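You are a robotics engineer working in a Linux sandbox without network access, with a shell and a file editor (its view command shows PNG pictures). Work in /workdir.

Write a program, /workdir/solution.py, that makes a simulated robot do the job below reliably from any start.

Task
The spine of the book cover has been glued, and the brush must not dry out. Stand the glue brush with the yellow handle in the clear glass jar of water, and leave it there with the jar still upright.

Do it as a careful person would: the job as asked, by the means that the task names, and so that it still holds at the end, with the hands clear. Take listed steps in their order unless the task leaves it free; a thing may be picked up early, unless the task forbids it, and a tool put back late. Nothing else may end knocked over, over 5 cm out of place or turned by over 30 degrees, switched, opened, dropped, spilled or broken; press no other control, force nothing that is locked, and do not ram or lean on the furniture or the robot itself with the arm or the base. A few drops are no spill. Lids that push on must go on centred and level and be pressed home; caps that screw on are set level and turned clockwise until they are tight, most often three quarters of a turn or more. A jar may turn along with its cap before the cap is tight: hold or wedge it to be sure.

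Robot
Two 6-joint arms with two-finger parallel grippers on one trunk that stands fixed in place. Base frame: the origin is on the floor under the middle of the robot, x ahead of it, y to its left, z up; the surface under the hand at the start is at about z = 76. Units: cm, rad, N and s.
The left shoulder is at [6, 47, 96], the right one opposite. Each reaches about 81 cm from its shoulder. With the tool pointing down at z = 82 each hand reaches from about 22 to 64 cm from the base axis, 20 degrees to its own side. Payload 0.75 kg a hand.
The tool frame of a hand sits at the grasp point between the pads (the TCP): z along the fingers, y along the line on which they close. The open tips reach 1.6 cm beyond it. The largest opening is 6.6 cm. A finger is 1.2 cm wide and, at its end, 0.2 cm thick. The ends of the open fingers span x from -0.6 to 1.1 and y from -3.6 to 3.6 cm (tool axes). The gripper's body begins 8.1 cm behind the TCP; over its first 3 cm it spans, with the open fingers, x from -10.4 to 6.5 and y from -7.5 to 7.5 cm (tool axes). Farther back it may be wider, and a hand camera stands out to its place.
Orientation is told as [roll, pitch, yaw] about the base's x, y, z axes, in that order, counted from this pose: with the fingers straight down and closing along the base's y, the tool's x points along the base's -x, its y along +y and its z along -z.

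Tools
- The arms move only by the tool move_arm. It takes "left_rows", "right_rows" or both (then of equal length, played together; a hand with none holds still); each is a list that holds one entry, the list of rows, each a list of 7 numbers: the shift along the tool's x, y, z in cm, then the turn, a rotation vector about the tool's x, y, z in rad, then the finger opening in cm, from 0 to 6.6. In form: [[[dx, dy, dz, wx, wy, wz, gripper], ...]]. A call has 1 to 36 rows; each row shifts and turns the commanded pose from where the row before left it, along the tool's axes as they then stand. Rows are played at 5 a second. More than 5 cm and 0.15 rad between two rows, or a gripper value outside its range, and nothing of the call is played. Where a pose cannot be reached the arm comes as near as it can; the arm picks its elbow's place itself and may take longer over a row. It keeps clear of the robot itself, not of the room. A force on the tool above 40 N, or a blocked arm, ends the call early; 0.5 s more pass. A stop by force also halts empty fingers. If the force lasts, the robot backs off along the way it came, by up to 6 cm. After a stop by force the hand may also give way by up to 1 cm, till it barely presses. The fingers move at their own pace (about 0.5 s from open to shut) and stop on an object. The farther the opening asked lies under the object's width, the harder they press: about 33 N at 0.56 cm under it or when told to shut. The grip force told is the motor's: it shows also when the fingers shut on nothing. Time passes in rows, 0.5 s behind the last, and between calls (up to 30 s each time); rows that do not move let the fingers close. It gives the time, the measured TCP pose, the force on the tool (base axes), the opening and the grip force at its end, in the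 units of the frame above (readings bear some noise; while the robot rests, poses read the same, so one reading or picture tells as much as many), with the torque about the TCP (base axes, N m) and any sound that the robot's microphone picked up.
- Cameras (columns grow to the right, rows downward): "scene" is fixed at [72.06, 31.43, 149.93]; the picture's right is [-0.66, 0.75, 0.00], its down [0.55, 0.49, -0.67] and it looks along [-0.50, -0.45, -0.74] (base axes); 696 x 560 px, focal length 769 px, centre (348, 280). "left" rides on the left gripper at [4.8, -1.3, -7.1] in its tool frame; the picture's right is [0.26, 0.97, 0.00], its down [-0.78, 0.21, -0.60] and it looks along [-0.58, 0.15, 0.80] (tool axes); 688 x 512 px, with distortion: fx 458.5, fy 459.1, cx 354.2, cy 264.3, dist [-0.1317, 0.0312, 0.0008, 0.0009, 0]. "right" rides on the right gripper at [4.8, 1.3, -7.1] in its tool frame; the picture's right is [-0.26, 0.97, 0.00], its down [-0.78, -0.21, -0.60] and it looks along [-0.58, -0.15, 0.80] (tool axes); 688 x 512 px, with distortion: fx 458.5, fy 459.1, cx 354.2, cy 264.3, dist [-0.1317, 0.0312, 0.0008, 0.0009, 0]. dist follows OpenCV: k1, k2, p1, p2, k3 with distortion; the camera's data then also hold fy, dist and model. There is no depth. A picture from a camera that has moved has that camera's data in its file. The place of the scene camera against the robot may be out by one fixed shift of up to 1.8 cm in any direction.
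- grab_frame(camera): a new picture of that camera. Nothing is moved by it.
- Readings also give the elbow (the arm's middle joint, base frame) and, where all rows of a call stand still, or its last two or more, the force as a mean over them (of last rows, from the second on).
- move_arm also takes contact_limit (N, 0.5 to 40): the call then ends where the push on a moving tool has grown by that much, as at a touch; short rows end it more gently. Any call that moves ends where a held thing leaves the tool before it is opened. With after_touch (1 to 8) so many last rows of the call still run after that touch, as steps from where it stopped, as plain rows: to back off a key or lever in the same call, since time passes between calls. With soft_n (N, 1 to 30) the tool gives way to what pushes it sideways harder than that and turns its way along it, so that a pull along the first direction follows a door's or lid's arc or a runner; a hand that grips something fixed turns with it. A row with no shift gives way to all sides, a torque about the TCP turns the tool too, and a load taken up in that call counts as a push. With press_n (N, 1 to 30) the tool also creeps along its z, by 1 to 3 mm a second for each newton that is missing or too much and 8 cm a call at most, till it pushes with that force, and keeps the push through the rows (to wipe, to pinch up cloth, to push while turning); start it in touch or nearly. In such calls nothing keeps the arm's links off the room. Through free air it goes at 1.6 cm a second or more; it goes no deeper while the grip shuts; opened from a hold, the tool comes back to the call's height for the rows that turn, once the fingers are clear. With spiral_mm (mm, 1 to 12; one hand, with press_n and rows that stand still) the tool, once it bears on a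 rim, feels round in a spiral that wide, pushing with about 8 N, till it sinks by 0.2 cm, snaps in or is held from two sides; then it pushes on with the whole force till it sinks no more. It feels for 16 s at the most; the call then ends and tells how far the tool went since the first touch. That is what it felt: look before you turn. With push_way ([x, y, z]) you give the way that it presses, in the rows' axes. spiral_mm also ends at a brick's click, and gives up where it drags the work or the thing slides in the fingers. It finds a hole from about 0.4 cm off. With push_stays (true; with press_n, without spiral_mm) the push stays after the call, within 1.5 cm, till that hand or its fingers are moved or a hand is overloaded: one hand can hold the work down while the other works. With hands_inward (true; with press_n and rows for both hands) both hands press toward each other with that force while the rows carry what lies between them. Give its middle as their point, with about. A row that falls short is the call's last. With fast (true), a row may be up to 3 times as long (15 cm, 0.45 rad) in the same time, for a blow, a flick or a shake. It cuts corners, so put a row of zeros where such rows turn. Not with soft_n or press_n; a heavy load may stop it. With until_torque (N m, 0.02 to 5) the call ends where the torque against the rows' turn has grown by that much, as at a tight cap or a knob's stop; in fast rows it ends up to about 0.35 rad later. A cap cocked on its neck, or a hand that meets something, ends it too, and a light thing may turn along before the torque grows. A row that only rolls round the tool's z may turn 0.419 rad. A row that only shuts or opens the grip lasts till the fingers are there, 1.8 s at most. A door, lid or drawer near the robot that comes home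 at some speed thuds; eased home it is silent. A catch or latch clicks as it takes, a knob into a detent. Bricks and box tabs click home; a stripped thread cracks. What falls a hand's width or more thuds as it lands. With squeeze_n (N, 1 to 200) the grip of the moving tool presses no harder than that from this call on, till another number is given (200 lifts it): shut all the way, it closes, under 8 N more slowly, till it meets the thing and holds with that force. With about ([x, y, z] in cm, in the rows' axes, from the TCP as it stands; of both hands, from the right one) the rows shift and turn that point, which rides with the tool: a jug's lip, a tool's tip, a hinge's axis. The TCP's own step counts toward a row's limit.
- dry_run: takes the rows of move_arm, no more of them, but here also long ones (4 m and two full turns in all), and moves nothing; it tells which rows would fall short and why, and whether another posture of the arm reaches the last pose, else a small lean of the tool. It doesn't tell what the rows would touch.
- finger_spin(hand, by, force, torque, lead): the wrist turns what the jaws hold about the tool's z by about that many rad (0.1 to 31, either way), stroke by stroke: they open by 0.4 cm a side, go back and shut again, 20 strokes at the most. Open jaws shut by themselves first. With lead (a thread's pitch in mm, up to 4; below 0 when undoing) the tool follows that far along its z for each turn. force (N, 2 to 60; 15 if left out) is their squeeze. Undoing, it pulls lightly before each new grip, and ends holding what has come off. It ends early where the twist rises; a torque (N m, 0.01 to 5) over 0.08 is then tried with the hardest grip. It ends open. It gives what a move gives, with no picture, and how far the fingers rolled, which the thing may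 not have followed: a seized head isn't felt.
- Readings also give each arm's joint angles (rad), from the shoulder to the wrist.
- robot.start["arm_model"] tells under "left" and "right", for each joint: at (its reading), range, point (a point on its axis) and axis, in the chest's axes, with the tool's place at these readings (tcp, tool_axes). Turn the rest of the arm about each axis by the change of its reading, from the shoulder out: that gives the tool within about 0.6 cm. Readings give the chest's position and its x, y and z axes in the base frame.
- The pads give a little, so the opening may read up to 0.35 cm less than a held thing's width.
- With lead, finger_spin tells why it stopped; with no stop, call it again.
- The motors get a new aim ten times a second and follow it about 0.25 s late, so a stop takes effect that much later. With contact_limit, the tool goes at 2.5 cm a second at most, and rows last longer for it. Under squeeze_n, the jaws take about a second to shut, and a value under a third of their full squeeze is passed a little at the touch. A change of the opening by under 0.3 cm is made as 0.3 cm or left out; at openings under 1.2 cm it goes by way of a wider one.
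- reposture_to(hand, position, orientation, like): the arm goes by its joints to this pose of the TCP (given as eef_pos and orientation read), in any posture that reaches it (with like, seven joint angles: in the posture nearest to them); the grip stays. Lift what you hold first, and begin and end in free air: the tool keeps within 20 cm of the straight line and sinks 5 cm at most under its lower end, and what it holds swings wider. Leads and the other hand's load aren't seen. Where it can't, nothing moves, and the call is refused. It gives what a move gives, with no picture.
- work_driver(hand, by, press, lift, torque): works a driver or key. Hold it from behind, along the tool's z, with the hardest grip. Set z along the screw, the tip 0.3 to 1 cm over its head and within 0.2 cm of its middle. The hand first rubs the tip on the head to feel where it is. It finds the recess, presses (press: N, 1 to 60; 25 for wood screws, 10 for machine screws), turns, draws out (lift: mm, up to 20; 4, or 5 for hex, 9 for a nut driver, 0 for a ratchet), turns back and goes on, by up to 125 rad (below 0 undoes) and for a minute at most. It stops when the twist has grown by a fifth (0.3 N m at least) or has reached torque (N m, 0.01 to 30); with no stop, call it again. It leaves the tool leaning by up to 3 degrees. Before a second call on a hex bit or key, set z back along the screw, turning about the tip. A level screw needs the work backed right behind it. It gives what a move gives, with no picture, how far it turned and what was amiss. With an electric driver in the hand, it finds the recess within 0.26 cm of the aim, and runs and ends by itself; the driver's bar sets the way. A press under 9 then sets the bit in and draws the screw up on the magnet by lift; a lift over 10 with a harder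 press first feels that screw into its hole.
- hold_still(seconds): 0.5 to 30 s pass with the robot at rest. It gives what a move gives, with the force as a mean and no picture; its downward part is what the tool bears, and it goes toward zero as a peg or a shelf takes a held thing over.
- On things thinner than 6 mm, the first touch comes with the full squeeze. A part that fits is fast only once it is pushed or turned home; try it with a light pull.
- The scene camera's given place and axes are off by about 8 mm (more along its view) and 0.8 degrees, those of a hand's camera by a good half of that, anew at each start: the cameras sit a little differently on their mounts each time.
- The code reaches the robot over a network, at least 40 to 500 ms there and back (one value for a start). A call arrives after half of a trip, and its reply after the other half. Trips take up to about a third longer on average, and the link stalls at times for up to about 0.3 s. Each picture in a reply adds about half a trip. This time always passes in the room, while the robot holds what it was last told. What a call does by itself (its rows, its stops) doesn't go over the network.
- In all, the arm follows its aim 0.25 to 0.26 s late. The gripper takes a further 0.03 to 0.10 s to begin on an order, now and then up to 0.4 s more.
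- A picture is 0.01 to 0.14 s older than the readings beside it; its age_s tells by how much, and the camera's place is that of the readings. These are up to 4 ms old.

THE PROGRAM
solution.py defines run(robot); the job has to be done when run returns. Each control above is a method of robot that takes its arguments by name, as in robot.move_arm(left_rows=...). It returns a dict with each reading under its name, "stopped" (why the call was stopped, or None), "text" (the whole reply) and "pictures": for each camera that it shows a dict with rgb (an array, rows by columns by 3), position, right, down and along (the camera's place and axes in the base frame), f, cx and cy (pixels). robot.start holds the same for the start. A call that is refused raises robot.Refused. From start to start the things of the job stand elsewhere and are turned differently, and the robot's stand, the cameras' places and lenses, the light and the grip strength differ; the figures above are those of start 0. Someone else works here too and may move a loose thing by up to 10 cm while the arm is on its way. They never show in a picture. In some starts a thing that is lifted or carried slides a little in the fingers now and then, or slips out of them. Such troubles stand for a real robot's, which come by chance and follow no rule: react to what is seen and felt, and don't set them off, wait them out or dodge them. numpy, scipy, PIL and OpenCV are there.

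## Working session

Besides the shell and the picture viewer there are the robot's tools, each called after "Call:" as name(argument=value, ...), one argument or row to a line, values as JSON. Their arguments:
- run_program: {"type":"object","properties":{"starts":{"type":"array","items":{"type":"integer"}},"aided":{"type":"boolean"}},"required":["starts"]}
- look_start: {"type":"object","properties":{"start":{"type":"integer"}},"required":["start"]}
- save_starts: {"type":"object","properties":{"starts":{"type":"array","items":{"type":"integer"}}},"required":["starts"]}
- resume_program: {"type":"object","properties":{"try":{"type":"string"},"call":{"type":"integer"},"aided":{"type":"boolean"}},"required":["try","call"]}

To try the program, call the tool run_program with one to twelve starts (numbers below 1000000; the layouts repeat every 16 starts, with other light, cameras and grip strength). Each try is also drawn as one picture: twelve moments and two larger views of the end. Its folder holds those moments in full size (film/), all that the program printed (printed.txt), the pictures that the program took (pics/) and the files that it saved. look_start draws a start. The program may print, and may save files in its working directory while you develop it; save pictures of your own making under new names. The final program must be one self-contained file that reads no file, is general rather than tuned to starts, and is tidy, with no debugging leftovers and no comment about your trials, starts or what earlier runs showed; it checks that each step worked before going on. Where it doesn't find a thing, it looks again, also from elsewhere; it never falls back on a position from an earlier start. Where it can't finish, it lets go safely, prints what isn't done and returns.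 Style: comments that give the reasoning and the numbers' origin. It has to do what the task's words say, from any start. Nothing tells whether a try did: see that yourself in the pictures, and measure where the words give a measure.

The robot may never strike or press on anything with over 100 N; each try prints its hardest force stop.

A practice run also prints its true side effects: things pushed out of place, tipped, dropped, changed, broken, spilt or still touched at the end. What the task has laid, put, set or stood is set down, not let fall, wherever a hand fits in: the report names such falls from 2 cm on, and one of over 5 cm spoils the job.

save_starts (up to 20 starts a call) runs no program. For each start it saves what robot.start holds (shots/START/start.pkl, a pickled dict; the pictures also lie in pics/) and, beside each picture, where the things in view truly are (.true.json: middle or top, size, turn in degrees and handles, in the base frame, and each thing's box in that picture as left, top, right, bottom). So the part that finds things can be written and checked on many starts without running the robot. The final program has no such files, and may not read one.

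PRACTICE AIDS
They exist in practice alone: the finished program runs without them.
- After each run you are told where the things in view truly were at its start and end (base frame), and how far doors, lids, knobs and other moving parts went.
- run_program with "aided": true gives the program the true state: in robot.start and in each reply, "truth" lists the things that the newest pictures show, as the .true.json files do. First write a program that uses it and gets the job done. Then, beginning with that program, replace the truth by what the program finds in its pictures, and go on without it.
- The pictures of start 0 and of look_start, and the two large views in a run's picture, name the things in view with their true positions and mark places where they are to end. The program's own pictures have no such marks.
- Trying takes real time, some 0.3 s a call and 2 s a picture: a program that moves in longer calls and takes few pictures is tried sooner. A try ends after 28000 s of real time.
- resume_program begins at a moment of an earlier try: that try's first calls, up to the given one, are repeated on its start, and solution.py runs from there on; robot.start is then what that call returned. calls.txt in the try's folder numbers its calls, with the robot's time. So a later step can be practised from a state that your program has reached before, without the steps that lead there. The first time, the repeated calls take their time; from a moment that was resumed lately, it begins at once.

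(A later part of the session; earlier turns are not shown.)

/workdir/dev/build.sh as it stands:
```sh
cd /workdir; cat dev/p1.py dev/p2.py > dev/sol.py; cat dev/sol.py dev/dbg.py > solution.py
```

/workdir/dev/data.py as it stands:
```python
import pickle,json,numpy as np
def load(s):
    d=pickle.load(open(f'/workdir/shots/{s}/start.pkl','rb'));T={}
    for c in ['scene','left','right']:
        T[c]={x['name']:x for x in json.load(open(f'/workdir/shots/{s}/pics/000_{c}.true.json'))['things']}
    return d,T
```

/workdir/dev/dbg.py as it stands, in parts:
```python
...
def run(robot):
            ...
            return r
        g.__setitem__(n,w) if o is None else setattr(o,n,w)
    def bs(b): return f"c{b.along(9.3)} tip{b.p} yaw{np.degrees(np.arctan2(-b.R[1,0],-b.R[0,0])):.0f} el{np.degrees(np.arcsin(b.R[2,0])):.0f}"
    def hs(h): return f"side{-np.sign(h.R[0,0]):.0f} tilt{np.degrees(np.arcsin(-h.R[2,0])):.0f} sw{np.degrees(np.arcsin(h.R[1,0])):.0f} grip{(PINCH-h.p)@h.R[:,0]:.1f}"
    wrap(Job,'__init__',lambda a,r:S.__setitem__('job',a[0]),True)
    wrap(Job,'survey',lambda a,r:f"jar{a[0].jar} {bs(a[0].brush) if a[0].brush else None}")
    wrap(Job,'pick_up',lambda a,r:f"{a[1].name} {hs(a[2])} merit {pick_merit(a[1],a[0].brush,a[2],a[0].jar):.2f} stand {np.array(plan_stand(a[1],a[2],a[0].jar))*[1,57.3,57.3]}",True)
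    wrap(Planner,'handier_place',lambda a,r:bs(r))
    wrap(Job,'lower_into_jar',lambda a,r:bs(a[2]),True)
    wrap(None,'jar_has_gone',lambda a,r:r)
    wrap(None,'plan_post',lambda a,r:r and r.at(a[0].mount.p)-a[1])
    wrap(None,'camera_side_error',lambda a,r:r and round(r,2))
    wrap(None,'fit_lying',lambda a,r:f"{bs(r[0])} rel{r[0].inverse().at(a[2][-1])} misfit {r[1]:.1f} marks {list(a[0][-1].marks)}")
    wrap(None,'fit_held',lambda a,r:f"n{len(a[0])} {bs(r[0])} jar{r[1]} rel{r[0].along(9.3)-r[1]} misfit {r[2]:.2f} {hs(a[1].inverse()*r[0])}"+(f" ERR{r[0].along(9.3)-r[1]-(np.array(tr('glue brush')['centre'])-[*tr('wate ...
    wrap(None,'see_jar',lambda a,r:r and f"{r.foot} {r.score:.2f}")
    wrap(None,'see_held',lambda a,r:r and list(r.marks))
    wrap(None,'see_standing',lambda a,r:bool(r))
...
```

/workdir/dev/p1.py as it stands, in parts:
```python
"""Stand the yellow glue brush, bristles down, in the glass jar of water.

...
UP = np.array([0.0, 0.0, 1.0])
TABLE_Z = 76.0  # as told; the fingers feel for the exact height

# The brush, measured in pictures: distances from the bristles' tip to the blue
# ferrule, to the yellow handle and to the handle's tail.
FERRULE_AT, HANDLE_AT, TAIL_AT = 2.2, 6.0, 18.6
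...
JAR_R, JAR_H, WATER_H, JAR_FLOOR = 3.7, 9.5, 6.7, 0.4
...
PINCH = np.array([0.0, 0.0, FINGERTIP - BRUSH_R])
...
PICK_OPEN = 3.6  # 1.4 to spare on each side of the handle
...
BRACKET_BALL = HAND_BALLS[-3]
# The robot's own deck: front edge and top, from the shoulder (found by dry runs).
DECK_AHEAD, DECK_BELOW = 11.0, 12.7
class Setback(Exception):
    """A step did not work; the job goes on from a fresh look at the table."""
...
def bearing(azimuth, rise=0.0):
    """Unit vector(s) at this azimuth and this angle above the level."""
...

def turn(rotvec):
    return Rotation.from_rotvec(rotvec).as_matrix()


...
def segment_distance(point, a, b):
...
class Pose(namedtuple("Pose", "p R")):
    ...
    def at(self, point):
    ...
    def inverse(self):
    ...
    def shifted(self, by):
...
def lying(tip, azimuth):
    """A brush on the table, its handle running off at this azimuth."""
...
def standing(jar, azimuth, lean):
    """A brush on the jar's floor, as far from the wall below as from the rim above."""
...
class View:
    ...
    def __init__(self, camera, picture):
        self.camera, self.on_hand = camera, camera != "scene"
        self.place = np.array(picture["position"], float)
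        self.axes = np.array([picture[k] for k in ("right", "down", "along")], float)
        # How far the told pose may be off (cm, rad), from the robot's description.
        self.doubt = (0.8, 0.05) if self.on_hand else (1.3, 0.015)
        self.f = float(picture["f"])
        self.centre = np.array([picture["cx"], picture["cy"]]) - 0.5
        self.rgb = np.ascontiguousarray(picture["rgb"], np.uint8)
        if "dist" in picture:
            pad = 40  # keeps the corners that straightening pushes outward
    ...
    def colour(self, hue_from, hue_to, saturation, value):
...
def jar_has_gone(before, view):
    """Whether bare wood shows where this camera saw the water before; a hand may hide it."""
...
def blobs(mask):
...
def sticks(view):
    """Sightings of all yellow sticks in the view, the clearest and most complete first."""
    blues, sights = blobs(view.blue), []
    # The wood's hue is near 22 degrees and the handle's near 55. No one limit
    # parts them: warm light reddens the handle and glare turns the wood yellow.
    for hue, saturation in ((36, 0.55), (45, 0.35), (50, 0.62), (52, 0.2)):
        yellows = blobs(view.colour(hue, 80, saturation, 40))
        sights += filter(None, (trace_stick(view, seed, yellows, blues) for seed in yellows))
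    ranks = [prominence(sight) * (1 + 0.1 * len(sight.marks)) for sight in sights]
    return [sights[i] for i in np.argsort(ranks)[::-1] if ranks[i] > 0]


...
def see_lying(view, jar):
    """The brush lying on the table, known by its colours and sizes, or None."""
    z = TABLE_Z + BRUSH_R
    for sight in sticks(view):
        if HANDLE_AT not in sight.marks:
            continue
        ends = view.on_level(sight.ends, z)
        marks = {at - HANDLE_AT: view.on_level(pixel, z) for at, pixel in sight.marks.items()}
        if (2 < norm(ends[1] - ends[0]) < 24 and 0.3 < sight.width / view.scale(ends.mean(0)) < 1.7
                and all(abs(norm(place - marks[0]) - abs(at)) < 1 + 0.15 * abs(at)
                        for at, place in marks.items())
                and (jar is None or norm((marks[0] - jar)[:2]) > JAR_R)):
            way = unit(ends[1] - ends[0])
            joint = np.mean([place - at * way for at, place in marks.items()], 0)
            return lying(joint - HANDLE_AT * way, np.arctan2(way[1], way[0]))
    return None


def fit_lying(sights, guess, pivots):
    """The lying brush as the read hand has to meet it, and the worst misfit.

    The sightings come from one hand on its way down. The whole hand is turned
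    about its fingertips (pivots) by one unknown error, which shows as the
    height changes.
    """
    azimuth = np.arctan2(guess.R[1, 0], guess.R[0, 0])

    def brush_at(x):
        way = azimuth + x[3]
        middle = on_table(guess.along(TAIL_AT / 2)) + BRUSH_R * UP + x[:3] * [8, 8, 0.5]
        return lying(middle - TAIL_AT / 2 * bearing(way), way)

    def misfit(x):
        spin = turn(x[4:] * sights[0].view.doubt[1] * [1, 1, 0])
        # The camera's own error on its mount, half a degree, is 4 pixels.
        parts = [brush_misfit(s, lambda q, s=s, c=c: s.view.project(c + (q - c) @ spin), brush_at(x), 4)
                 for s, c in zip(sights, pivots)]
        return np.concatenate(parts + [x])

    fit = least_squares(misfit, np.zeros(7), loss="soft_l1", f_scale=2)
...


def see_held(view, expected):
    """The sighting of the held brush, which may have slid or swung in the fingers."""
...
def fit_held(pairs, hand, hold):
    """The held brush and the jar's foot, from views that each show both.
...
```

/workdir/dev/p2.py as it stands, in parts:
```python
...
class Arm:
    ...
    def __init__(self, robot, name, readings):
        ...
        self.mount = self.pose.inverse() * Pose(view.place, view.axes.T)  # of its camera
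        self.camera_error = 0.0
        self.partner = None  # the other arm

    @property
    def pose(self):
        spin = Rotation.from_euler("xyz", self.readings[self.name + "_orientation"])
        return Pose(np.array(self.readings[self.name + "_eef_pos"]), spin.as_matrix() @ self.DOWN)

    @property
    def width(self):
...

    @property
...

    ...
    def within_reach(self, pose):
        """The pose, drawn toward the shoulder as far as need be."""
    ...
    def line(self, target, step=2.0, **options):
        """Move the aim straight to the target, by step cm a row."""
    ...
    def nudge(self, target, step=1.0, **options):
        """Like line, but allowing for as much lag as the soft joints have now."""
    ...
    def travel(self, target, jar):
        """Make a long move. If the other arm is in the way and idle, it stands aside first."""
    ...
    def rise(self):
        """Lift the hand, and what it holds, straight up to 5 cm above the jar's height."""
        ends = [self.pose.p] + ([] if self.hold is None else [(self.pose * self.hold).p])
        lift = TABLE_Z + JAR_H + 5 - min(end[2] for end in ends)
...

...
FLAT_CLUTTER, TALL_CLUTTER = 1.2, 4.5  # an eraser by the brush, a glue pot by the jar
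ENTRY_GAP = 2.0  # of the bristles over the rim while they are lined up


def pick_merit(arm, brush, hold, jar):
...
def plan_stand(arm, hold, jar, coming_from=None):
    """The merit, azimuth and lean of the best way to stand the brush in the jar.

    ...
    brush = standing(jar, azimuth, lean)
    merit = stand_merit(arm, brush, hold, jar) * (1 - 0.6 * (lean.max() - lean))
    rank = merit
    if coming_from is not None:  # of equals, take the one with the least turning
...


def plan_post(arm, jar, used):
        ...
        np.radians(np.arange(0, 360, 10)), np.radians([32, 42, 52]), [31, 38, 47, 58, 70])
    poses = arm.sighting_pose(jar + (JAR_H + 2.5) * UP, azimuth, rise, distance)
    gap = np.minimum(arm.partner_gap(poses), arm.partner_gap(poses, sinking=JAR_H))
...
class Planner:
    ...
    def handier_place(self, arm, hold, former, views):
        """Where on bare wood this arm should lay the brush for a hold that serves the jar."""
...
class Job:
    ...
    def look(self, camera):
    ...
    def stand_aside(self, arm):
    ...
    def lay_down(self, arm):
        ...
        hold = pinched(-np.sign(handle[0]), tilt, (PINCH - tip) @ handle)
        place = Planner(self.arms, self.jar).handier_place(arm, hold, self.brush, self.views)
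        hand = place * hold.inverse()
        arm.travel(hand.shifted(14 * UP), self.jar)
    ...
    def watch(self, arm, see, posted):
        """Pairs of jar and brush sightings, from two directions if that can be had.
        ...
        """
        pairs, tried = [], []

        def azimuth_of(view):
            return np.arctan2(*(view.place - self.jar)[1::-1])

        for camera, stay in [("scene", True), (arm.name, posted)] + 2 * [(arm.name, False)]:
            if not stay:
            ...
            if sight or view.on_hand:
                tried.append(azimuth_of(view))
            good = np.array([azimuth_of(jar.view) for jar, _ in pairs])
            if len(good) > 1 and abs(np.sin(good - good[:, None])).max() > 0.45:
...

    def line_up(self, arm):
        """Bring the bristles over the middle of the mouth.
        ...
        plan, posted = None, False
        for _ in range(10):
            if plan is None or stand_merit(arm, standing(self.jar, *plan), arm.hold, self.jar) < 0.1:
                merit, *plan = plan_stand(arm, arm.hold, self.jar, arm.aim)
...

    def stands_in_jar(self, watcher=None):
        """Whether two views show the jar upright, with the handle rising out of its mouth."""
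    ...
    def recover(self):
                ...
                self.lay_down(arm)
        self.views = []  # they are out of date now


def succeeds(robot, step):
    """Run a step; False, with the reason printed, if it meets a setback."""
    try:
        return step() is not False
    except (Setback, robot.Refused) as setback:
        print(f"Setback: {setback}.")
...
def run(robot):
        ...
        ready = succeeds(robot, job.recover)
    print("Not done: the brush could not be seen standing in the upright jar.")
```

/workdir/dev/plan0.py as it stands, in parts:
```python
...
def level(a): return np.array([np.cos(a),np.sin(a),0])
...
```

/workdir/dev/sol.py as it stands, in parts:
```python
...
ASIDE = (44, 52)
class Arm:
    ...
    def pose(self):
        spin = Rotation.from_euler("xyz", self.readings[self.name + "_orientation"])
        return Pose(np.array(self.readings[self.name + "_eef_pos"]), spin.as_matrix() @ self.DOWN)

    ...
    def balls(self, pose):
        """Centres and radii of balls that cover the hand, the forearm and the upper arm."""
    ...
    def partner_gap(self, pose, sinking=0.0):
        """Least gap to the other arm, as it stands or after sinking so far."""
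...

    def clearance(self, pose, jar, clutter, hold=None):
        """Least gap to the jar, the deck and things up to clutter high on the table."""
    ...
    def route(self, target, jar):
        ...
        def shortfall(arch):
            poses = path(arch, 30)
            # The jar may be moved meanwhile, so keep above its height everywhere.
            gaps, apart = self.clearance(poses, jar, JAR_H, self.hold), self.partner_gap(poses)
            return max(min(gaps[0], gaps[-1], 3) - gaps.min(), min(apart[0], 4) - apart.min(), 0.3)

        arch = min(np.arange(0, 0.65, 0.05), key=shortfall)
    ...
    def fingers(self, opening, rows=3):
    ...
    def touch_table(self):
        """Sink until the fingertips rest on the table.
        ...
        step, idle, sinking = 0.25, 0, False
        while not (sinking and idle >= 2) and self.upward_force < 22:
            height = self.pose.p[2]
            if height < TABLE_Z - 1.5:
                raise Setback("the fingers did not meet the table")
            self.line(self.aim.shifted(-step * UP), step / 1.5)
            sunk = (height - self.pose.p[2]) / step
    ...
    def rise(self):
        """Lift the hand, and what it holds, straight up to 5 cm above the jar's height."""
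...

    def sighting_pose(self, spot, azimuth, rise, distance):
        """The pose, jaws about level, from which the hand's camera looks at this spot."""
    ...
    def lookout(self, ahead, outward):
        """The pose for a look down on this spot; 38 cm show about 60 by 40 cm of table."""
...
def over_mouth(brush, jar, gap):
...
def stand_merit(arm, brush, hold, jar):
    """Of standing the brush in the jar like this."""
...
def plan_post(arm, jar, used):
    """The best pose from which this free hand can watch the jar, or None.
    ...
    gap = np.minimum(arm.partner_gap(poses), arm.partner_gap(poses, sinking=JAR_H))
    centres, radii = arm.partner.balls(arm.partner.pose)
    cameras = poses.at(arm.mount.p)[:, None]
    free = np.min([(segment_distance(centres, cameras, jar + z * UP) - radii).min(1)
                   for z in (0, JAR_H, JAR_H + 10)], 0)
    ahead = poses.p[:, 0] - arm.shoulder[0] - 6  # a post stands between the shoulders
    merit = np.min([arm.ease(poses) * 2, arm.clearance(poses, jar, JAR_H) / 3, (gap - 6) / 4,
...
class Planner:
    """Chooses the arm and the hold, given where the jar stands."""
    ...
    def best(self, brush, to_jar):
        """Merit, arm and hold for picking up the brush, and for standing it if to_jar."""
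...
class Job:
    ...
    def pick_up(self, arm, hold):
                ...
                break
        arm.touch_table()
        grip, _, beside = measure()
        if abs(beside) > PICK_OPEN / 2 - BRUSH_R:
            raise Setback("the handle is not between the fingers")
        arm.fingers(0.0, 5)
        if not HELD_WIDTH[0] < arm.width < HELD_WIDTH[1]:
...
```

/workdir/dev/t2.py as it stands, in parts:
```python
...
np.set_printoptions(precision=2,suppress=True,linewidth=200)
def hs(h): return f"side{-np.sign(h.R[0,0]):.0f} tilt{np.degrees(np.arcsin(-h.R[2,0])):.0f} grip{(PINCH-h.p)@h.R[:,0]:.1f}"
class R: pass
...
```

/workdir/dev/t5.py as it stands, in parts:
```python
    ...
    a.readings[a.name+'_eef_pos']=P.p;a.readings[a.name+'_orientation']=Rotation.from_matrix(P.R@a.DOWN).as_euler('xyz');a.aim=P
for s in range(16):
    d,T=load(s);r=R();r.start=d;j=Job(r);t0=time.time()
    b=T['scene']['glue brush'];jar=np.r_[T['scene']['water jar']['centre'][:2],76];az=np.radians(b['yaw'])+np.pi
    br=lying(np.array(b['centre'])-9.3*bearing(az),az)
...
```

```bash
cd /workdir && python3 - <<'E'
import re
p1=open('dev/p1.py').read();p2=open('dev/p2.py').read()
def rep(s,a,b):
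    assert s.count(a)==1,(s.count(a),a)
    return s.replace(a,b)
p1=rep(p1,'''    blues, sights = blobs(view.blue), []
    # The wood's hue is near 22 degrees and the handle's near 55. No one limit
    # parts them: warm light reddens the handle and glare turns the wood yellow.
    for hue, saturation in ((36, 0.55), (45, 0.35), (50, 0.62), (52, 0.2)):
        yellows = blobs(view.colour(hue, 80, saturation, 40))
''','''    sights = []
    # The wood's hue is near 22 degrees and the handle's near 55. No one limit
    # parts them: warm light reddens the handle and glare turns the wood yellow.
    # Likewise the ferrule may be washed out, or lie against something bluish.
    limits = ((36, 0.55, 0.25), (45, 0.35, 0.45), (50, 0.62, 0.35), (52, 0.2, 0.25))
    for hue, yellow_saturation, blue_saturation in limits:
        yellows = blobs(view.colour(hue, 80, yellow_saturation, 40))
        blues = blobs(view.colour(205, 275, blue_saturation, 35))
''')
p1=rep(p1,"from the shoulder (found by dry runs).","from the shoulder, as its self-collision check has them.")
p2=rep(p2,'''    def clearance(self, pose, jar, clutter, hold=None):''','''    def view_gap(self, pose, camera, jar):
        """Least gap to a camera's lines of sight to the jar and to a brush above it."""
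        centres, radii = self.balls(pose)
        return np.min([segment_distance(centres, camera[..., None, :], jar + z * UP) - radii
                       for z in (0, JAR_H, JAR_H + 10)], (0, -1))

    def clearance(self, pose, jar, clutter, hold=None):''')
p2=rep(p2,'''            # The jar may be moved meanwhile, so keep above its height everywhere.
            gaps, apart = self.clearance(poses, jar, JAR_H, self.hold), self.partner_gap(poses)
            return max(min(gaps[0], gaps[-1], 3) - gaps.min(), min(apart[0], 4) - apart.min(), 0.3)
''','''            # The jar may be moved meanwhile, so keep above its height everywhere: by
            # as much as at both ends, though what exceeds 5 cm counts ever less.
            gaps = 5 * np.tanh(self.clearance(poses, jar, JAR_H, self.hold) / 5)
            apart = self.partner_gap(poses)
            return max(min(gaps[0], gaps[-1]) - gaps.min(), min(apart[0], 4) - apart.min(), 0.3)
''')
p2=rep(p2,'''        while not (sinking and idle >= 2) and self.upward_force < 22:
            height = self.pose.p[2]
            if height < TABLE_Z - 1.5:
                raise Setback("the fingers did not meet the table")
''','''        # Where the handle overhangs the edge there is nothing to feel: stop at the top's level.
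        while not (sinking and idle >= 2) and self.upward_force < 22 and self.pose.p[2] > TABLE_Z:
            height = self.pose.p[2]
''')
p2=rep(p2,'''    def sighting_pose(self''','''    def set_down(self):
        """Lower what is held on to the table, let go and withdraw."""
        self.touch_table()
        self.hold = None
        self.fingers(PICK_OPEN)
        self.rise()

    def sighting_pose(self''')
p2=rep(p2,'''        arm.touch_table()
        arm.hold = None
        arm.fingers(PICK_OPEN)
        arm.rise()
''','''        arm.set_down()
''')
p2=rep(p2,'''    centres, radii = arm.partner.balls(arm.partner.pose)
    cameras = poses.at(arm.mount.p)[:, None]
    free = np.min([(segment_distance(centres, cameras, jar + z * UP) - radii).min(1)
                   for z in (0, JAR_H, JAR_H + 10)], 0)
''','''    free = arm.partner.view_gap(arm.partner.pose, poses.at(arm.mount.p), jar)
''')
open('dev/p1.py','w').write(p1);open('dev/p2.py','w').write(p2)
E
sh dev/build.sh; cat > dev/t6.py <<'E'
from sol import *
from data import load
import sys
np.set_printoptions(precision=1,suppress=True,linewidth=200)
class R: pass
def put(a,P):
    a.readings[a.name+'_eef_pos']=P.p;a.readings[a.name+'_orientation']=Rotation.from_matrix(P.R@a.DOWN).as_euler('xyz');a.aim=P
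def hs(h): return f"side{-np.sign(h.R[0,0]):.0f} tilt{np.degrees(np.arcsin(-h.R[2,0])):.0f} grip{(PINCH-h.p)@h.R[:,0]:.1f}"
for s in map(int,sys.argv[1:]):
    d,T=load(s);r=R();r.start=d;j=Job(r)
    b=T['scene']['glue brush'];jar=np.r_[T['scene']['water jar']['centre'][:2],76];az=np.radians(b['yaw'])+np.pi
    br=lying(np.array(b['centre'])-9.3*bearing(az),az)
    pl=Planner(j.arms,jar);m,a,h=pl.best(br,True);o=a.partner
    scene=np.array(d['pictures']['scene']['position']);print(s,a.name,hs(h),jar,scene)
    put(o,o.lookout(*ASIDE))
    for lean in (20,10):
      for az in range(0,360,10):
        B=standing(jar,np.radians(az),np.radians(lean));m=stand_merit(a,B,h,jar)
        if m>0.15:
            P=over_mouth(B,jar,2)*h.inverse();put(a,P);p=plan_post(o,jar,[])
            print('  ',az,lean,round(m,2),'scene',round(a.view_gap(P,scene,jar),1),'partner',round(a.view_gap(P,np.array([24,o.side*12,122]),jar),1),p and p.at(o.mount.p))
E
cd dev && python3 t6.py 27; python3 t5.py; python3 - <<'E'
from data import load
for s in range(32):
    d,T=load(s);print(s,d['pictures']['scene']['position'],T['scene']['water jar']['centre'])
E
```

```text
27 left side1 tilt-20 grip14.5 [50.7 39.  76. ] [ 64.2 -21.6 159.6]
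   10 20 0.3 scene 0.3 partner -0.8 [ 30.4 -16.8 125.1]
   20 20 0.59 scene -0.3 partner -0.6 None
   30 20 0.59 scene -0.8 partner -0.2 None
   40 20 0.59 scene -1.2 partner -0.2 None
   50 20 0.59 scene -0.9 partner -1.6 None
   60 20 0.59 scene -0.3 partner -2.7 None
   70 20 0.59 scene -1.4 partner -2.2 None
   80 20 0.59 scene -0.8 partner -1.9 None
   90 20 0.59 scene -0.7 partner -0.8 None
   100 20 0.18 scene -2.2 partner 0.0 None
   240 20 0.19 scene 0.4 partner 3.3 [ 30.4 -16.8 125.1]
   250 20 0.59 scene 0.6 partner 3.3 [ 30.4 -16.8 125.1]
   260 20 0.59 scene 1.0 partner 3.0 [ 30.4 -16.8 125.1]
   270 20 0.59 scene 1.4 partner 2.8 [ 30.4 -16.8 125.1]
   280 20 0.59 scene 1.9 partner 2.6 [ 30.4 -16.8 125.1]
   290 20 0.59 scene 1.7 partner 2.6 [ 30.4 -16.8 125.1]
   300 20 0.59 scene 1.2 partner 2.5 [ 30.4 -16.8 125.1]
   310 20 0.59 scene 0.8 partner 2.1 [ 30.4 -16.8 125.1]
   320 20 0.59 scene 0.5 partner 1.7 [ 30.4 -16.8 125.1]
   330 20 0.29 scene 0.4 partner 1.3 [ 30.4 -16.8 125.1]
   20 10 0.39 scene 1.2 partner -0.5 None
   30 10 0.63 scene 1.1 partner -0.4 None
   40 10 0.63 scene 0.5 partner -1.3 None
   50 10 0.63 scene -0.1 partner -1.3 None
   60 10 0.63 scene -0.5 partner -2.6 None
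   70 10 0.63 scene -0.4 partner -2.0 None
   80 10 0.63 scene 0.0 partner -1.7 None
   90 10 0.32 scene -1.5 partner -1.2 None
   250 10 0.34 scene 2.6 partner 4.2 [ 30.4 -16.8 125.1]
   260 10 0.63 scene 2.9 partner 4.2 [ 30.4 -16.8 125.1]
   270 10 0.63 scene 3.2 partner 4.1 [ 30.4 -16.8 125.1]
   280 10 0.63 scene 3.5 partner 3.9 [ 30.4 -16.8 125.1]
   290 10 0.63 scene 3.4 partner 3.7 [ 30.4 -16.8 125.1]
   300 10 0.63 scene 3.1 partner 3.5 [ 30.4 -16.8 125.1]
   310 10 0.63 scene 2.8 partner 3.3 [ 30.4 -16.8 125.1]
   320 10 0.38 scene 2.5 partner 3.2 [ 30.4 -16.8 125.1]
0 right [43.3 13. ] [30. 10.] True [(100, 42, 31), (140, 42, 38), (60, 32, 31)] 0.3
1 left [44.   9.5] [230.  20.] True [(-90, 32, 31), (-140, 32, 31), (-170, 32, 31)] 0.3
2 right [40.3  6.3] [110.  20.] True [(110, 32, 31), (160, 32, 31), (-160, 42, 38)] 0.3
3 right [38.3 16.3] [40. 10.] True [(110, 42, 31), (70, 42, 31), (160, 42, 38)] 0.3
4 right [42.2  6.9] [100.  20.] True [(110, 32, 31), (160, 32, 31), (-160, 42, 38)] 0.3
5 right [42.8 11.9] [30. 10.] True [(100, 42, 31), (140, 42, 38), (60, 32, 31)] 0.3
6 right [47.6 13.4] [40.  0.] True [(110, 52, 31), (160, 42, 38), (70, 32, 31)] 0.3
7 right [42.1 13.5] [90. 20.] True [(110, 42, 31), (160, 32, 31), (-150, 32, 38)] 0.3
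8 right [35.5 -3.4] [330.  20.] True [(100, 32, 38), (70, 42, 38), (130, 32, 47)] 0.3
9 left [48.8 17.1] [50. 20.] True [(-100, 32, 47), (-150, 32, 47), (-120, 32, 47)] 0.3
10 right [32.2 11.6] [20. 20.] True [(90, 32, 31), (50, 32, 31), (120, 42, 38)] 0.3
11 left [50.7 39. ] [90. 20.] True [(-130, 32, 70), (-120, 32, 58), (-130, 32, 70)] 0.3
12 right [42.   6.4] [100.  20.] True [(110, 32, 31), (160, 32, 31), (-160, 42, 38)] 0.3
13 right [39.2 11.3] [90. 20.] True [(120, 32, 31), (160, 32, 31), (80, 32, 31)] 0.3
14 left [33.7 25.4] [70. 20.] True [(-80, 32, 47), (-120, 32, 47), (-90, 32, 47)] 0.3
15 left [35.7 18.6] [50. 20.] True [(-80, 32, 38), (-100, 32, 38), (-130, 32, 47)] 0.3
0 [ 72.06  31.43 149.93] [43.3, 13.0, 80.8]
1 [ 63.23  52.71 130.38] [44.0, 9.5, 80.8]
2 [ 90.69 -63.78 150.35] [40.3, 6.3, 80.8]
3 [ 49.63 -36.5  157.49] [38.3, 16.3, 80.8]
4 [ 60.01  27.54 158.38] [42.2, 6.9, 80.8]
5 [ 88.69   5.83 142.94] [42.8, 11.9, 80.8]
6 [ 86.8  -54.83 176.86] [47.6, 13.4, 80.8]
7 [ 81.12 -25.83 137.71] [42.1, 13.5, 80.8]
8 [ 98.42  -6.19 164.11] [35.5, -3.4, 80.8]
9 [ 64.86 -38.69 151.83] [48.8, 17.1, 80.8]
10 [ -2.94  34.1  155.85] [32.2, 11.6, 80.8]
11 [115.75 -29.97 161.32] [50.7, 39.0, 80.8]
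12 [ 37.91 -60.21 135.81] [42.0, 6.4, 80.8]
13 [ 63.93 -57.04 131.8 ] [39.2, 11.3, 80.8]
14 [ 53.55 -31.64 147.08] [33.7, 25.4, 80.8]
15 [ 35.52 -48.51 133.96] [35.7, 18.6, 80.8]
16 [110.6   50.5  151.24] [43.3, 13.0, 80.8]
17 [ 58.22 -39.02 145.34] [44.0, 9.5, 80.8]
18 [ 59.09  24.34 151.94] [40.3, 6.3, 80.8]
19 [ 80.28 -34.27 137.12] [38.3, 16.3, 80.8]
20 [ 72.5   36.05 143.29] [42.2, 6.9, 80.8]
21 [ 59.6  -55.55 140.7 ] [42.8, 11.9, 80.8]
22 [ 49.63 -55.58 146.38] [47.6, 13.4, 80.8]
23 [ 86.26 -68.64 150.27] [42.1, 13.5, 80.8]
24 [ 93.1   51.58 149.88] [35.5, -3.4, 80.8]
25 [ 64.87 -43.62 147.67] [48.8, 17.1, 80.8]
26 [ -5.65 -37.73 154.42] [32.2, 11.6, 80.8]
27 [ 64.25 -21.56 159.62] [50.7, 39.0, 80.8]
28 [ 71.56 -32.3  142.3 ] [42.0, 6.4, 80.8]
29 [ 81.33 -62.96 170.27] [39.2, 11.3, 80.8]
30 [-56.3   54.12 167.92] [33.7, 25.4, 80.8]
31 [ 51.01 -47.96 131.96] [35.7, 18.6, 80.8]<sys>:0: UserWarning: Gimbal lock detected. Setting third angle to zero since it is not possible to uniquely determine all angles.
<sys>:0: UserWarning: Gimbal lock detected. Setting third angle to zero since it is not possible to uniquely determine all angles.
```

```bash
cd /workdir && python3 - <<'E'
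p1=open('dev/p1.py').read();p2=open('dev/p2.py').read()
def rep(s,a,b):
    assert s.count(a)==1,(s.count(a),a)
    return s.replace(a,b)
p1=rep(p1,'''def turn(rotvec):''','''def azimuth_of(way):
    return np.arctan2(way[1], way[0])


def turn(rotvec):''')
p1=rep(p1,"return lying(joint - HANDLE_AT * way, np.arctan2(way[1], way[0]))","return lying(joint - HANDLE_AT * way, azimuth_of(way))")
p1=rep(p1,'''    azimuth = np.arctan2(guess.R[1, 0], guess.R[0, 0])

    def brush_at(x):
        way = azimuth + x[3]
''','''    def brush_at(x):
        way = azimuth_of(guess.R[:, 0]) + x[3]
''')
p2=rep(p2,'''        self.camera_error = 0.0
''','''        self.camera_error = 0.0
        self.scene_camera = np.array(robot.start["pictures"]["scene"]["position"], float)
''')
p2=rep(p2,'''    merit = stand_merit(arm, brush, hold, jar) * (1 - 0.6 * (lean.max() - lean))
''','''    # The arm should leave the jar in view of the scene camera and of the other arm's side.
    entry = over_mouth(brush, jar, ENTRY_GAP) * hold.inverse()
    post = jar + WATCHED_HEIGHT * UP + 45 * bearing(azimuth_of(arm.partner.shoulder - jar), 0.6)
    in_view = np.mean([np.clip(arm.view_gap(entry, camera, jar) / 2, 0, 1)
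                       for camera in (arm.scene_camera, post)], 0)
    merit = stand_merit(arm, brush, hold, jar) * (1 - 0.6 * (lean.max() - lean)) * (1 + in_view) / 2
''')
p2=rep(p2,"jar + (JAR_H + 2.5) * UP, azimuth","jar + WATCHED_HEIGHT * UP, azimuth")
p2=rep(p2,'''while they are lined up
''','''while they are lined up
WATCHED_HEIGHT = 12.0  # midway between the jar's foot and the fingers over it
''')
a=p2.index("    def line_up(self, arm):");b=p2.index("    def stands_in_jar(self")
p2=p2[:a]+'''    def measure_held(self, arm, posted=True):
        """Measure the hold and the jar anew; returns the jar's sightings, or none if they disagree."""
        pairs = self.watch(arm.partner, lambda jar: see_held(jar.view, arm.brush), posted)
        arm.fingers(0.0, 1)  # a fresh reading, which also tells of a slip
        if not pairs:
            raise Setback("the held brush and the jar do not show together")
        brush, jar, misfit = fit_held(pairs, arm.pose, arm.hold)
        if misfit > 2:  # something moved between the pictures
            return []
        arm.hold, self.jar = arm.pose.inverse() * brush, jar
        return [sight for sight, _ in pairs]

    def on_course(self, arm, plan, offset, angle):
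        """Whether the brush is within this offset and angle of the plan, which the hold still serves."""
        wanted = standing(self.jar, *plan)
        return (norm((arm.brush.p - self.jar)[:2]) < offset
                and arm.brush.R[:, 0] @ wanted.R[:, 0] > np.cos(angle)
                and stand_merit(arm, wanted, arm.hold, self.jar) > 0.1)

    def line_up(self, arm):
        """Bring the bristles just over the middle of the mouth.

        Returns the azimuth and lean to stand at, or None if this hold cannot serve the jar.
        """
        plan = None
        for _ in range(10):
            if plan is None or not self.on_course(arm, plan, 15, 0.8):
                merit, *plan = plan_stand(arm, arm.hold, self.jar, arm.aim)
                if merit < 0.12:
                    return None
                self.stand_aside(arm.partner)
                # Arrive 3 cm higher, which leaves room for a brush that has slid.
                brush = over_mouth(standing(self.jar, *plan), self.jar, ENTRY_GAP + 3)
                arm.travel(brush * arm.hold.inverse(), self.jar)
                seen = self.measure_held(arm, posted=False)
            else:
                brush = over_mouth(standing(self.jar, *plan), self.jar, ENTRY_GAP)
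                arm.nudge(brush * arm.hold.inverse())
                seen = self.measure_held(arm)
            # What is left is made up for on the way down; the mouth has 2.8 cm to spare.
            gap = arm.brush.p[2] - self.jar[2] - JAR_H
            if seen and gap < ENTRY_GAP + 1.5 and self.on_course(arm, plan, 1.0, 0.07):
                return plan
        raise Setback("the brush could not be lined up with the jar")

    def lower_into_jar(self, arm, plan):
        """Lower the brush to the jar's floor; False if it slid or the jar was moved meanwhile."""
        # Look once more with the bristles in the mouth: from there on the wall keeps them in.
        arm.nudge(over_mouth(standing(self.jar, *plan), self.jar, -1.5) * arm.hold.inverse(), 0.6)
        sightings = self.measure_held(arm)
        if not (sightings and self.on_course(arm, plan, 2.0, 0.2)):
            return False
        floor = standing(self.jar, *plan) * arm.hold.inverse()
        arm.nudge(floor.shifted(2.5 * UP), 0.6)
        friction = arm.upward_force
        # Each leg makes up for the lag of the one before; the last allows for the pictures' error.
        for height in (1.2, 0.5, 0.1, -0.3):
            if arm.upward_force < friction + 4:  # the floor is not felt yet
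                arm.nudge(floor.shifted(height * UP), 0.6)
        return not any(jar_has_gone(jar, self.look(jar.view.camera)) for jar in sightings)

    def stand_in_jar(self, arm):
        """Stand the held brush in the jar and let go; False if this hold cannot do it."""
        for _ in range(4):
            plan = self.line_up(arm)
            if plan is None:
                return False
            if self.lower_into_jar(arm, plan):
                onto, arm.hold = arm.brush.R[:, 1], None
                arm.fingers(PICK_OPEN, 5)
                # Draw the fingers back off the handle before going up.
                arm.line(arm.within_reach(arm.aim.shifted(3 * UP - 6 * onto)), 1.0)
                arm.line(arm.within_reach(arm.aim.shifted(10 * UP - 4 * onto)))
                return True
            arm.rise()
        raise Setback("the brush and the jar did not stay lined up")

'''+p2[b:]
p2=rep(p2,'''    @property
    def width(self):''','''    @property
    def brush(self):
        return self.pose * self.hold

    @property
    def width(self):''')
p2=rep(p2,"[(self.pose * self.hold).p])","[self.brush.p])")
p2=rep(p2,'''        pairs, tried = [], []

        def azimuth_of(view):
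            return np.arctan2(*(view.place - self.jar)[1::-1])

''','''        pairs, tried = [], []
''')
p2=rep(p2,"tried.append(azimuth_of(view))","tried.append(azimuth_of(view.place - self.jar))")
p2=rep(p2,"[azimuth_of(jar.view) for","[azimuth_of(jar.view.place - self.jar) for")
p2=rep(p2,'''        place = Planner(self.arms, self.jar).handier_place(arm, hold, self.brush, self.views)
        hand = place''','''        # The survey's views serve once: should that place fail, it goes back where it lay.
        views, self.views, place = self.views, [], self.brush
        if views:
            place = Planner(self.arms, self.jar).handier_place(arm, hold, place, views)
        hand = place''')
p2=rep(p2,'''        self.views = []  # they are out of date now
''','''        self.views = []  # they are out of date now

    def let_go(self):
        """The last resort: set the brush down right where it is held."""
        for arm in self.arms:
            if arm.hold is not None:
                arm.set_down()
''')
p2=rep(p2,"except (Setback, robot.Refused) as setback:","except (Setback, robot.Refused, ValueError) as setback:  # the last: a fit without solution")
p2=rep(p2,'''    for _ in range(10):
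        if ready''','''    for _ in range(12):
        if ready''')
p2=rep(p2,'''    print("Not done''','''    succeeds(robot, job.let_go)
    print("Not done''')
open('dev/p1.py','w').write(p1);open('dev/p2.py','w').write(p2)
d=open('dev/dbg.py').read()
d=rep(d,"lambda a,r:bs(a[2]),True)","lambda a,r:np.degrees(a[2]),True)")
open('dev/dbg.py','w').write(d)
E
sh dev/build.sh; cd dev; sed -i 's/range(16)/range(32)/' t2.py t5.py; python3 t2.py; python3 t5.py 2>/dev/null; python3 t1.py | tail -12
```

```text
[-1.05  0.45  0.93  0.    1.78 -1.05] [[ 0. -0. -0.]] 1.973247953923618e-16 1.4177604438690208 30.581767444018013 29.99864163591412 19.97174754496962
[ 0.89  0.43  1.14 -0.    1.59  0.89] [[ 0.  0. -0.]] 3.3306690738754696e-16 1.4176185438125373 30.586966178423122 29.99842162514555 19.971594828656027
0 0.9 right side1 tilt0 grip13.0 [ 0.9 30.  10. ] 0.24
1 1.0 right side1 tilt0 grip13.0 [ 1.   80.01 20.  ] 0.21
2 0.98 right side1 tilt0 grip13.0 [ 0.98 30.   20.  ] 0.21
3 0.79 right side1 tilt10 grip13.0 [ 0.79 40.   10.  ] 0.21
4 0.86 right side1 tilt0 grip13.0 [ 0.86 30.   10.  ] 0.21
5 0.9 right side1 tilt0 grip13.0 [ 0.9 30.  10. ] 0.21
6 0.78 right side1 tilt10 grip13.0 [ 0.79 30.    0.  ] 0.21
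7 0.61 right side1 tilt-10 grip14.5 [ 0.9 40.  10. ] 0.24
8 0.97 right side-1 tilt10 grip13.0 [ 0.98  0.   20.  ] 0.24
9 0.88 left side-1 tilt30 grip13.0 [ 1. 10. 20.] 0.24
10 0.9 right side1 tilt0 grip13.0 [  0.9  120.01  10.  ] 0.23
11 0.5 left side1 tilt-20 grip14.5 [  0.59 300.02  20.  ] 0.23
12 0.97 right side-1 tilt10 grip13.0 [ 0.98 20.   20.  ] 0.23
13 0.94 right side1 tilt0 grip13.0 [ 0.94 30.   20.  ] 0.22
14 0.99 left side1 tilt0 grip13.0 [  0.99 280.02  20.  ] 0.24
15 0.87 left side1 tilt-10 grip14.5 [  1.   220.02  20.  ] 0.23
16 0.9 right side1 tilt0 grip13.0 [ 0.9 30.  10. ] 0.24
17 0.99 left side1 tilt0 grip13.0 [  0.99 290.02  20.  ] 0.23
18 0.9 right side1 tilt0 grip13.0 [ 0.9 40.  10. ] 0.24
19 0.9 right side1 tilt0 grip13.0 [ 0.9 40.  10. ] 0.24
20 0.9 right side-1 tilt10 grip13.0 [ 0.91 30.   20.  ] 0.25
21 0.89 right side1 tilt0 grip13.0 [ 0.89 30.   10.  ] 0.24
22 0.74 right side1 tilt10 grip13.0 [ 0.75 30.    0.  ] 0.23
23 0.61 right side1 tilt-10 grip14.5 [ 0.9 40.  10. ] 0.23
24 1.0 right side1 tilt0 grip13.0 [ 1. 30. 20.] 0.23
25 0.87 left side-1 tilt30 grip13.0 [ 1.  0. 20.] 0.23
26 0.92 right side1 tilt20 grip13.0 [ 0.95 90.01 20.  ] 0.25
27 0.49 left side1 tilt-20 grip14.5 [  0.58 280.02  20.  ] 0.25
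28 0.95 right side-1 tilt10 grip13.0 [ 0.96 30.   20.  ] 0.25
29 0.92 left side-1 tilt30 grip13.0 [ 1. 10. 20.] 0.25
30 0.99 left side-1 tilt10 grip13.0 [  1.   250.02  20.  ] 0.24
31 0.87 left side1 tilt-10 grip14.5 [  1.   220.02  20.  ] 0.25
0 right [43.3 13. ] [30. 10.] True [(100, 42, 31), (140, 42, 38), (60, 32, 31)] 0.5
1 right [44.   9.5] [80. 20.] True [(120, 32, 31), (80, 32, 31), (170, 42, 38)] 0.5
2 right [40.3  6.3] [30. 20.] True [(100, 32, 31), (150, 32, 38), (60, 32, 31)] 0.5
3 right [38.3 16.3] [40. 10.] True [(120, 32, 31), (80, 42, 31), (50, 42, 31)] 0.5
4 right [42.2  6.9] [80. 10.] True [(100, 42, 31), (150, 42, 31), (-170, 42, 38)] 0.5
5 right [42.8 11.9] [30. 10.] True [(100, 42, 31), (140, 42, 38), (60, 32, 31)] 0.5
6 right [47.6 13.4] [30.  0.] True [(110, 42, 31), (70, 32, 31), (160, 32, 38)] 0.5
7 right [42.1 13.5] [40. 10.] True [(100, 42, 31), (140, 52, 38), (60, 52, 31)] 0.5
8 right [35.5 -3.4] [ 0. 20.] True [(90, 52, 38), (130, 32, 38), (60, 32, 31)] 0.5
9 left [48.8 17.1] [30. 20.] True [(-100, 32, 38), (-160, 32, 47), (-130, 32, 47)] 0.5
10 right [32.2 11.6] [120.  10.] True [(100, 42, 31), (150, 42, 31), (-170, 42, 31)] 0.5
11 left [50.7 39. ] [300.  20.] True [(-110, 32, 70), (-130, 32, 70), (-120, 32, 70)] 0.5
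12 right [42.   6.4] [20. 20.] True [(100, 52, 38), (140, 42, 38), (70, 32, 31)] 0.5
13 right [39.2 11.3] [30. 20.] True [(100, 32, 31), (160, 32, 38), (60, 32, 31)] 0.5
14 left [33.7 25.4] [280.  20.] True [(-100, 32, 31), (-140, 32, 31), (-120, 32, 31)] 0.5
15 left [35.7 18.6] [350.  20.] True [(-80, 32, 31), (-130, 32, 38), (-110, 42, 38)] 0.4
16 right [43.3 13. ] [30. 10.] True [(100, 42, 31), (140, 42, 38), (60, 32, 31)] 0.4
17 left [44.   9.5] [290.  20.] True [(-90, 32, 31), (-140, 32, 31), (-170, 32, 38)] 0.4
18 right [40.3  6.3] [80. 10.] True [(100, 42, 31), (150, 42, 31), (-170, 42, 38)] 0.5
19 right [38.3 16.3] [40. 10.] True [(110, 42, 31), (70, 42, 31), (160, 42, 38)] 0.5
20 right [42.2  6.9] [30. 20.] True [(90, 32, 31), (140, 42, 38), (180, 52, 47)] 0.5
21 right [42.8 11.9] [30. 10.] True [(100, 42, 31), (140, 42, 38), (60, 32, 31)] 0.5
22 right [47.6 13.4] [30.  0.] True [(110, 42, 31), (70, 32, 31), (160, 32, 38)] 0.5
23 right [42.1 13.5] [40. 10.] True [(100, 42, 31), (140, 52, 38), (60, 52, 31)] 0.5
24 right [35.5 -3.4] [30. 20.] True [(90, 32, 31), (130, 42, 38), (60, 32, 31)] 0.5
25 left [48.8 17.1] [30. 20.] True [(-100, 32, 38), (-160, 32, 47), (-130, 32, 47)] 0.5
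26 right [32.2 11.6] [90. 20.] True [(100, 32, 38), (60, 32, 38), (150, 32, 31)] 0.5
27 left [50.7 39. ] [280.  20.] True [(-110, 32, 70), (-130, 32, 70), (-120, 32, 70)] 0.5
28 right [42.   6.4] [30. 20.] True [(90, 32, 31), (140, 42, 38), (180, 52, 47)] 0.5
29 left [39.2 11.3] [200.  20.] True [(-100, 42, 38), (-150, 42, 38), (-80, 32, 38)] 0.5
30 left [33.7 25.4] [250.  20.] True [(-100, 32, 31), (-140, 32, 31), (-80, 32, 47)] 0.5
31 left [35.7 18.6] [350.  20.] True [(-100, 42, 38), (-140, 32, 38), (-80, 32, 31)] 0.5
 1 | scene B[ 0.9 -0.4] 1 | left J[ 2.2  2.3 -0.8] 0.66 c0.1 | right B[0.2 0.3] -1 cNone
16 | scene B[-0.5 -0.4] -1 | left J[ 0.  -0.3 -0.3] 0.76 c-0.04 | right B[-1.3 -0.1] 1 cNone
54 | scene B[-0.2  0.8] -1 | left B[-1.3  2.8] -1 J[-0.5  2.   0.2] 0.72 c-0.26 | right B[-2.9  0.7] -2 c0.15
73 | scene B[-1.  -1.2] -1 J[ 0.9 -2.3  3.9] 0.75 | left J[ 0.8 -1.1 -0.6] 0.43 cNone | right B[-2.9 -1.9] -6 c-0.35
{'scene': [80, 77], 'left': [16, 68], 'right': [62, 1]} 127.21504282951355 [(np.float64(0.9973831223350547), np.float64(0.016970356896739903)), (np.float64(0.9883011809419487), np.float64(0.011217082094768608))]
```

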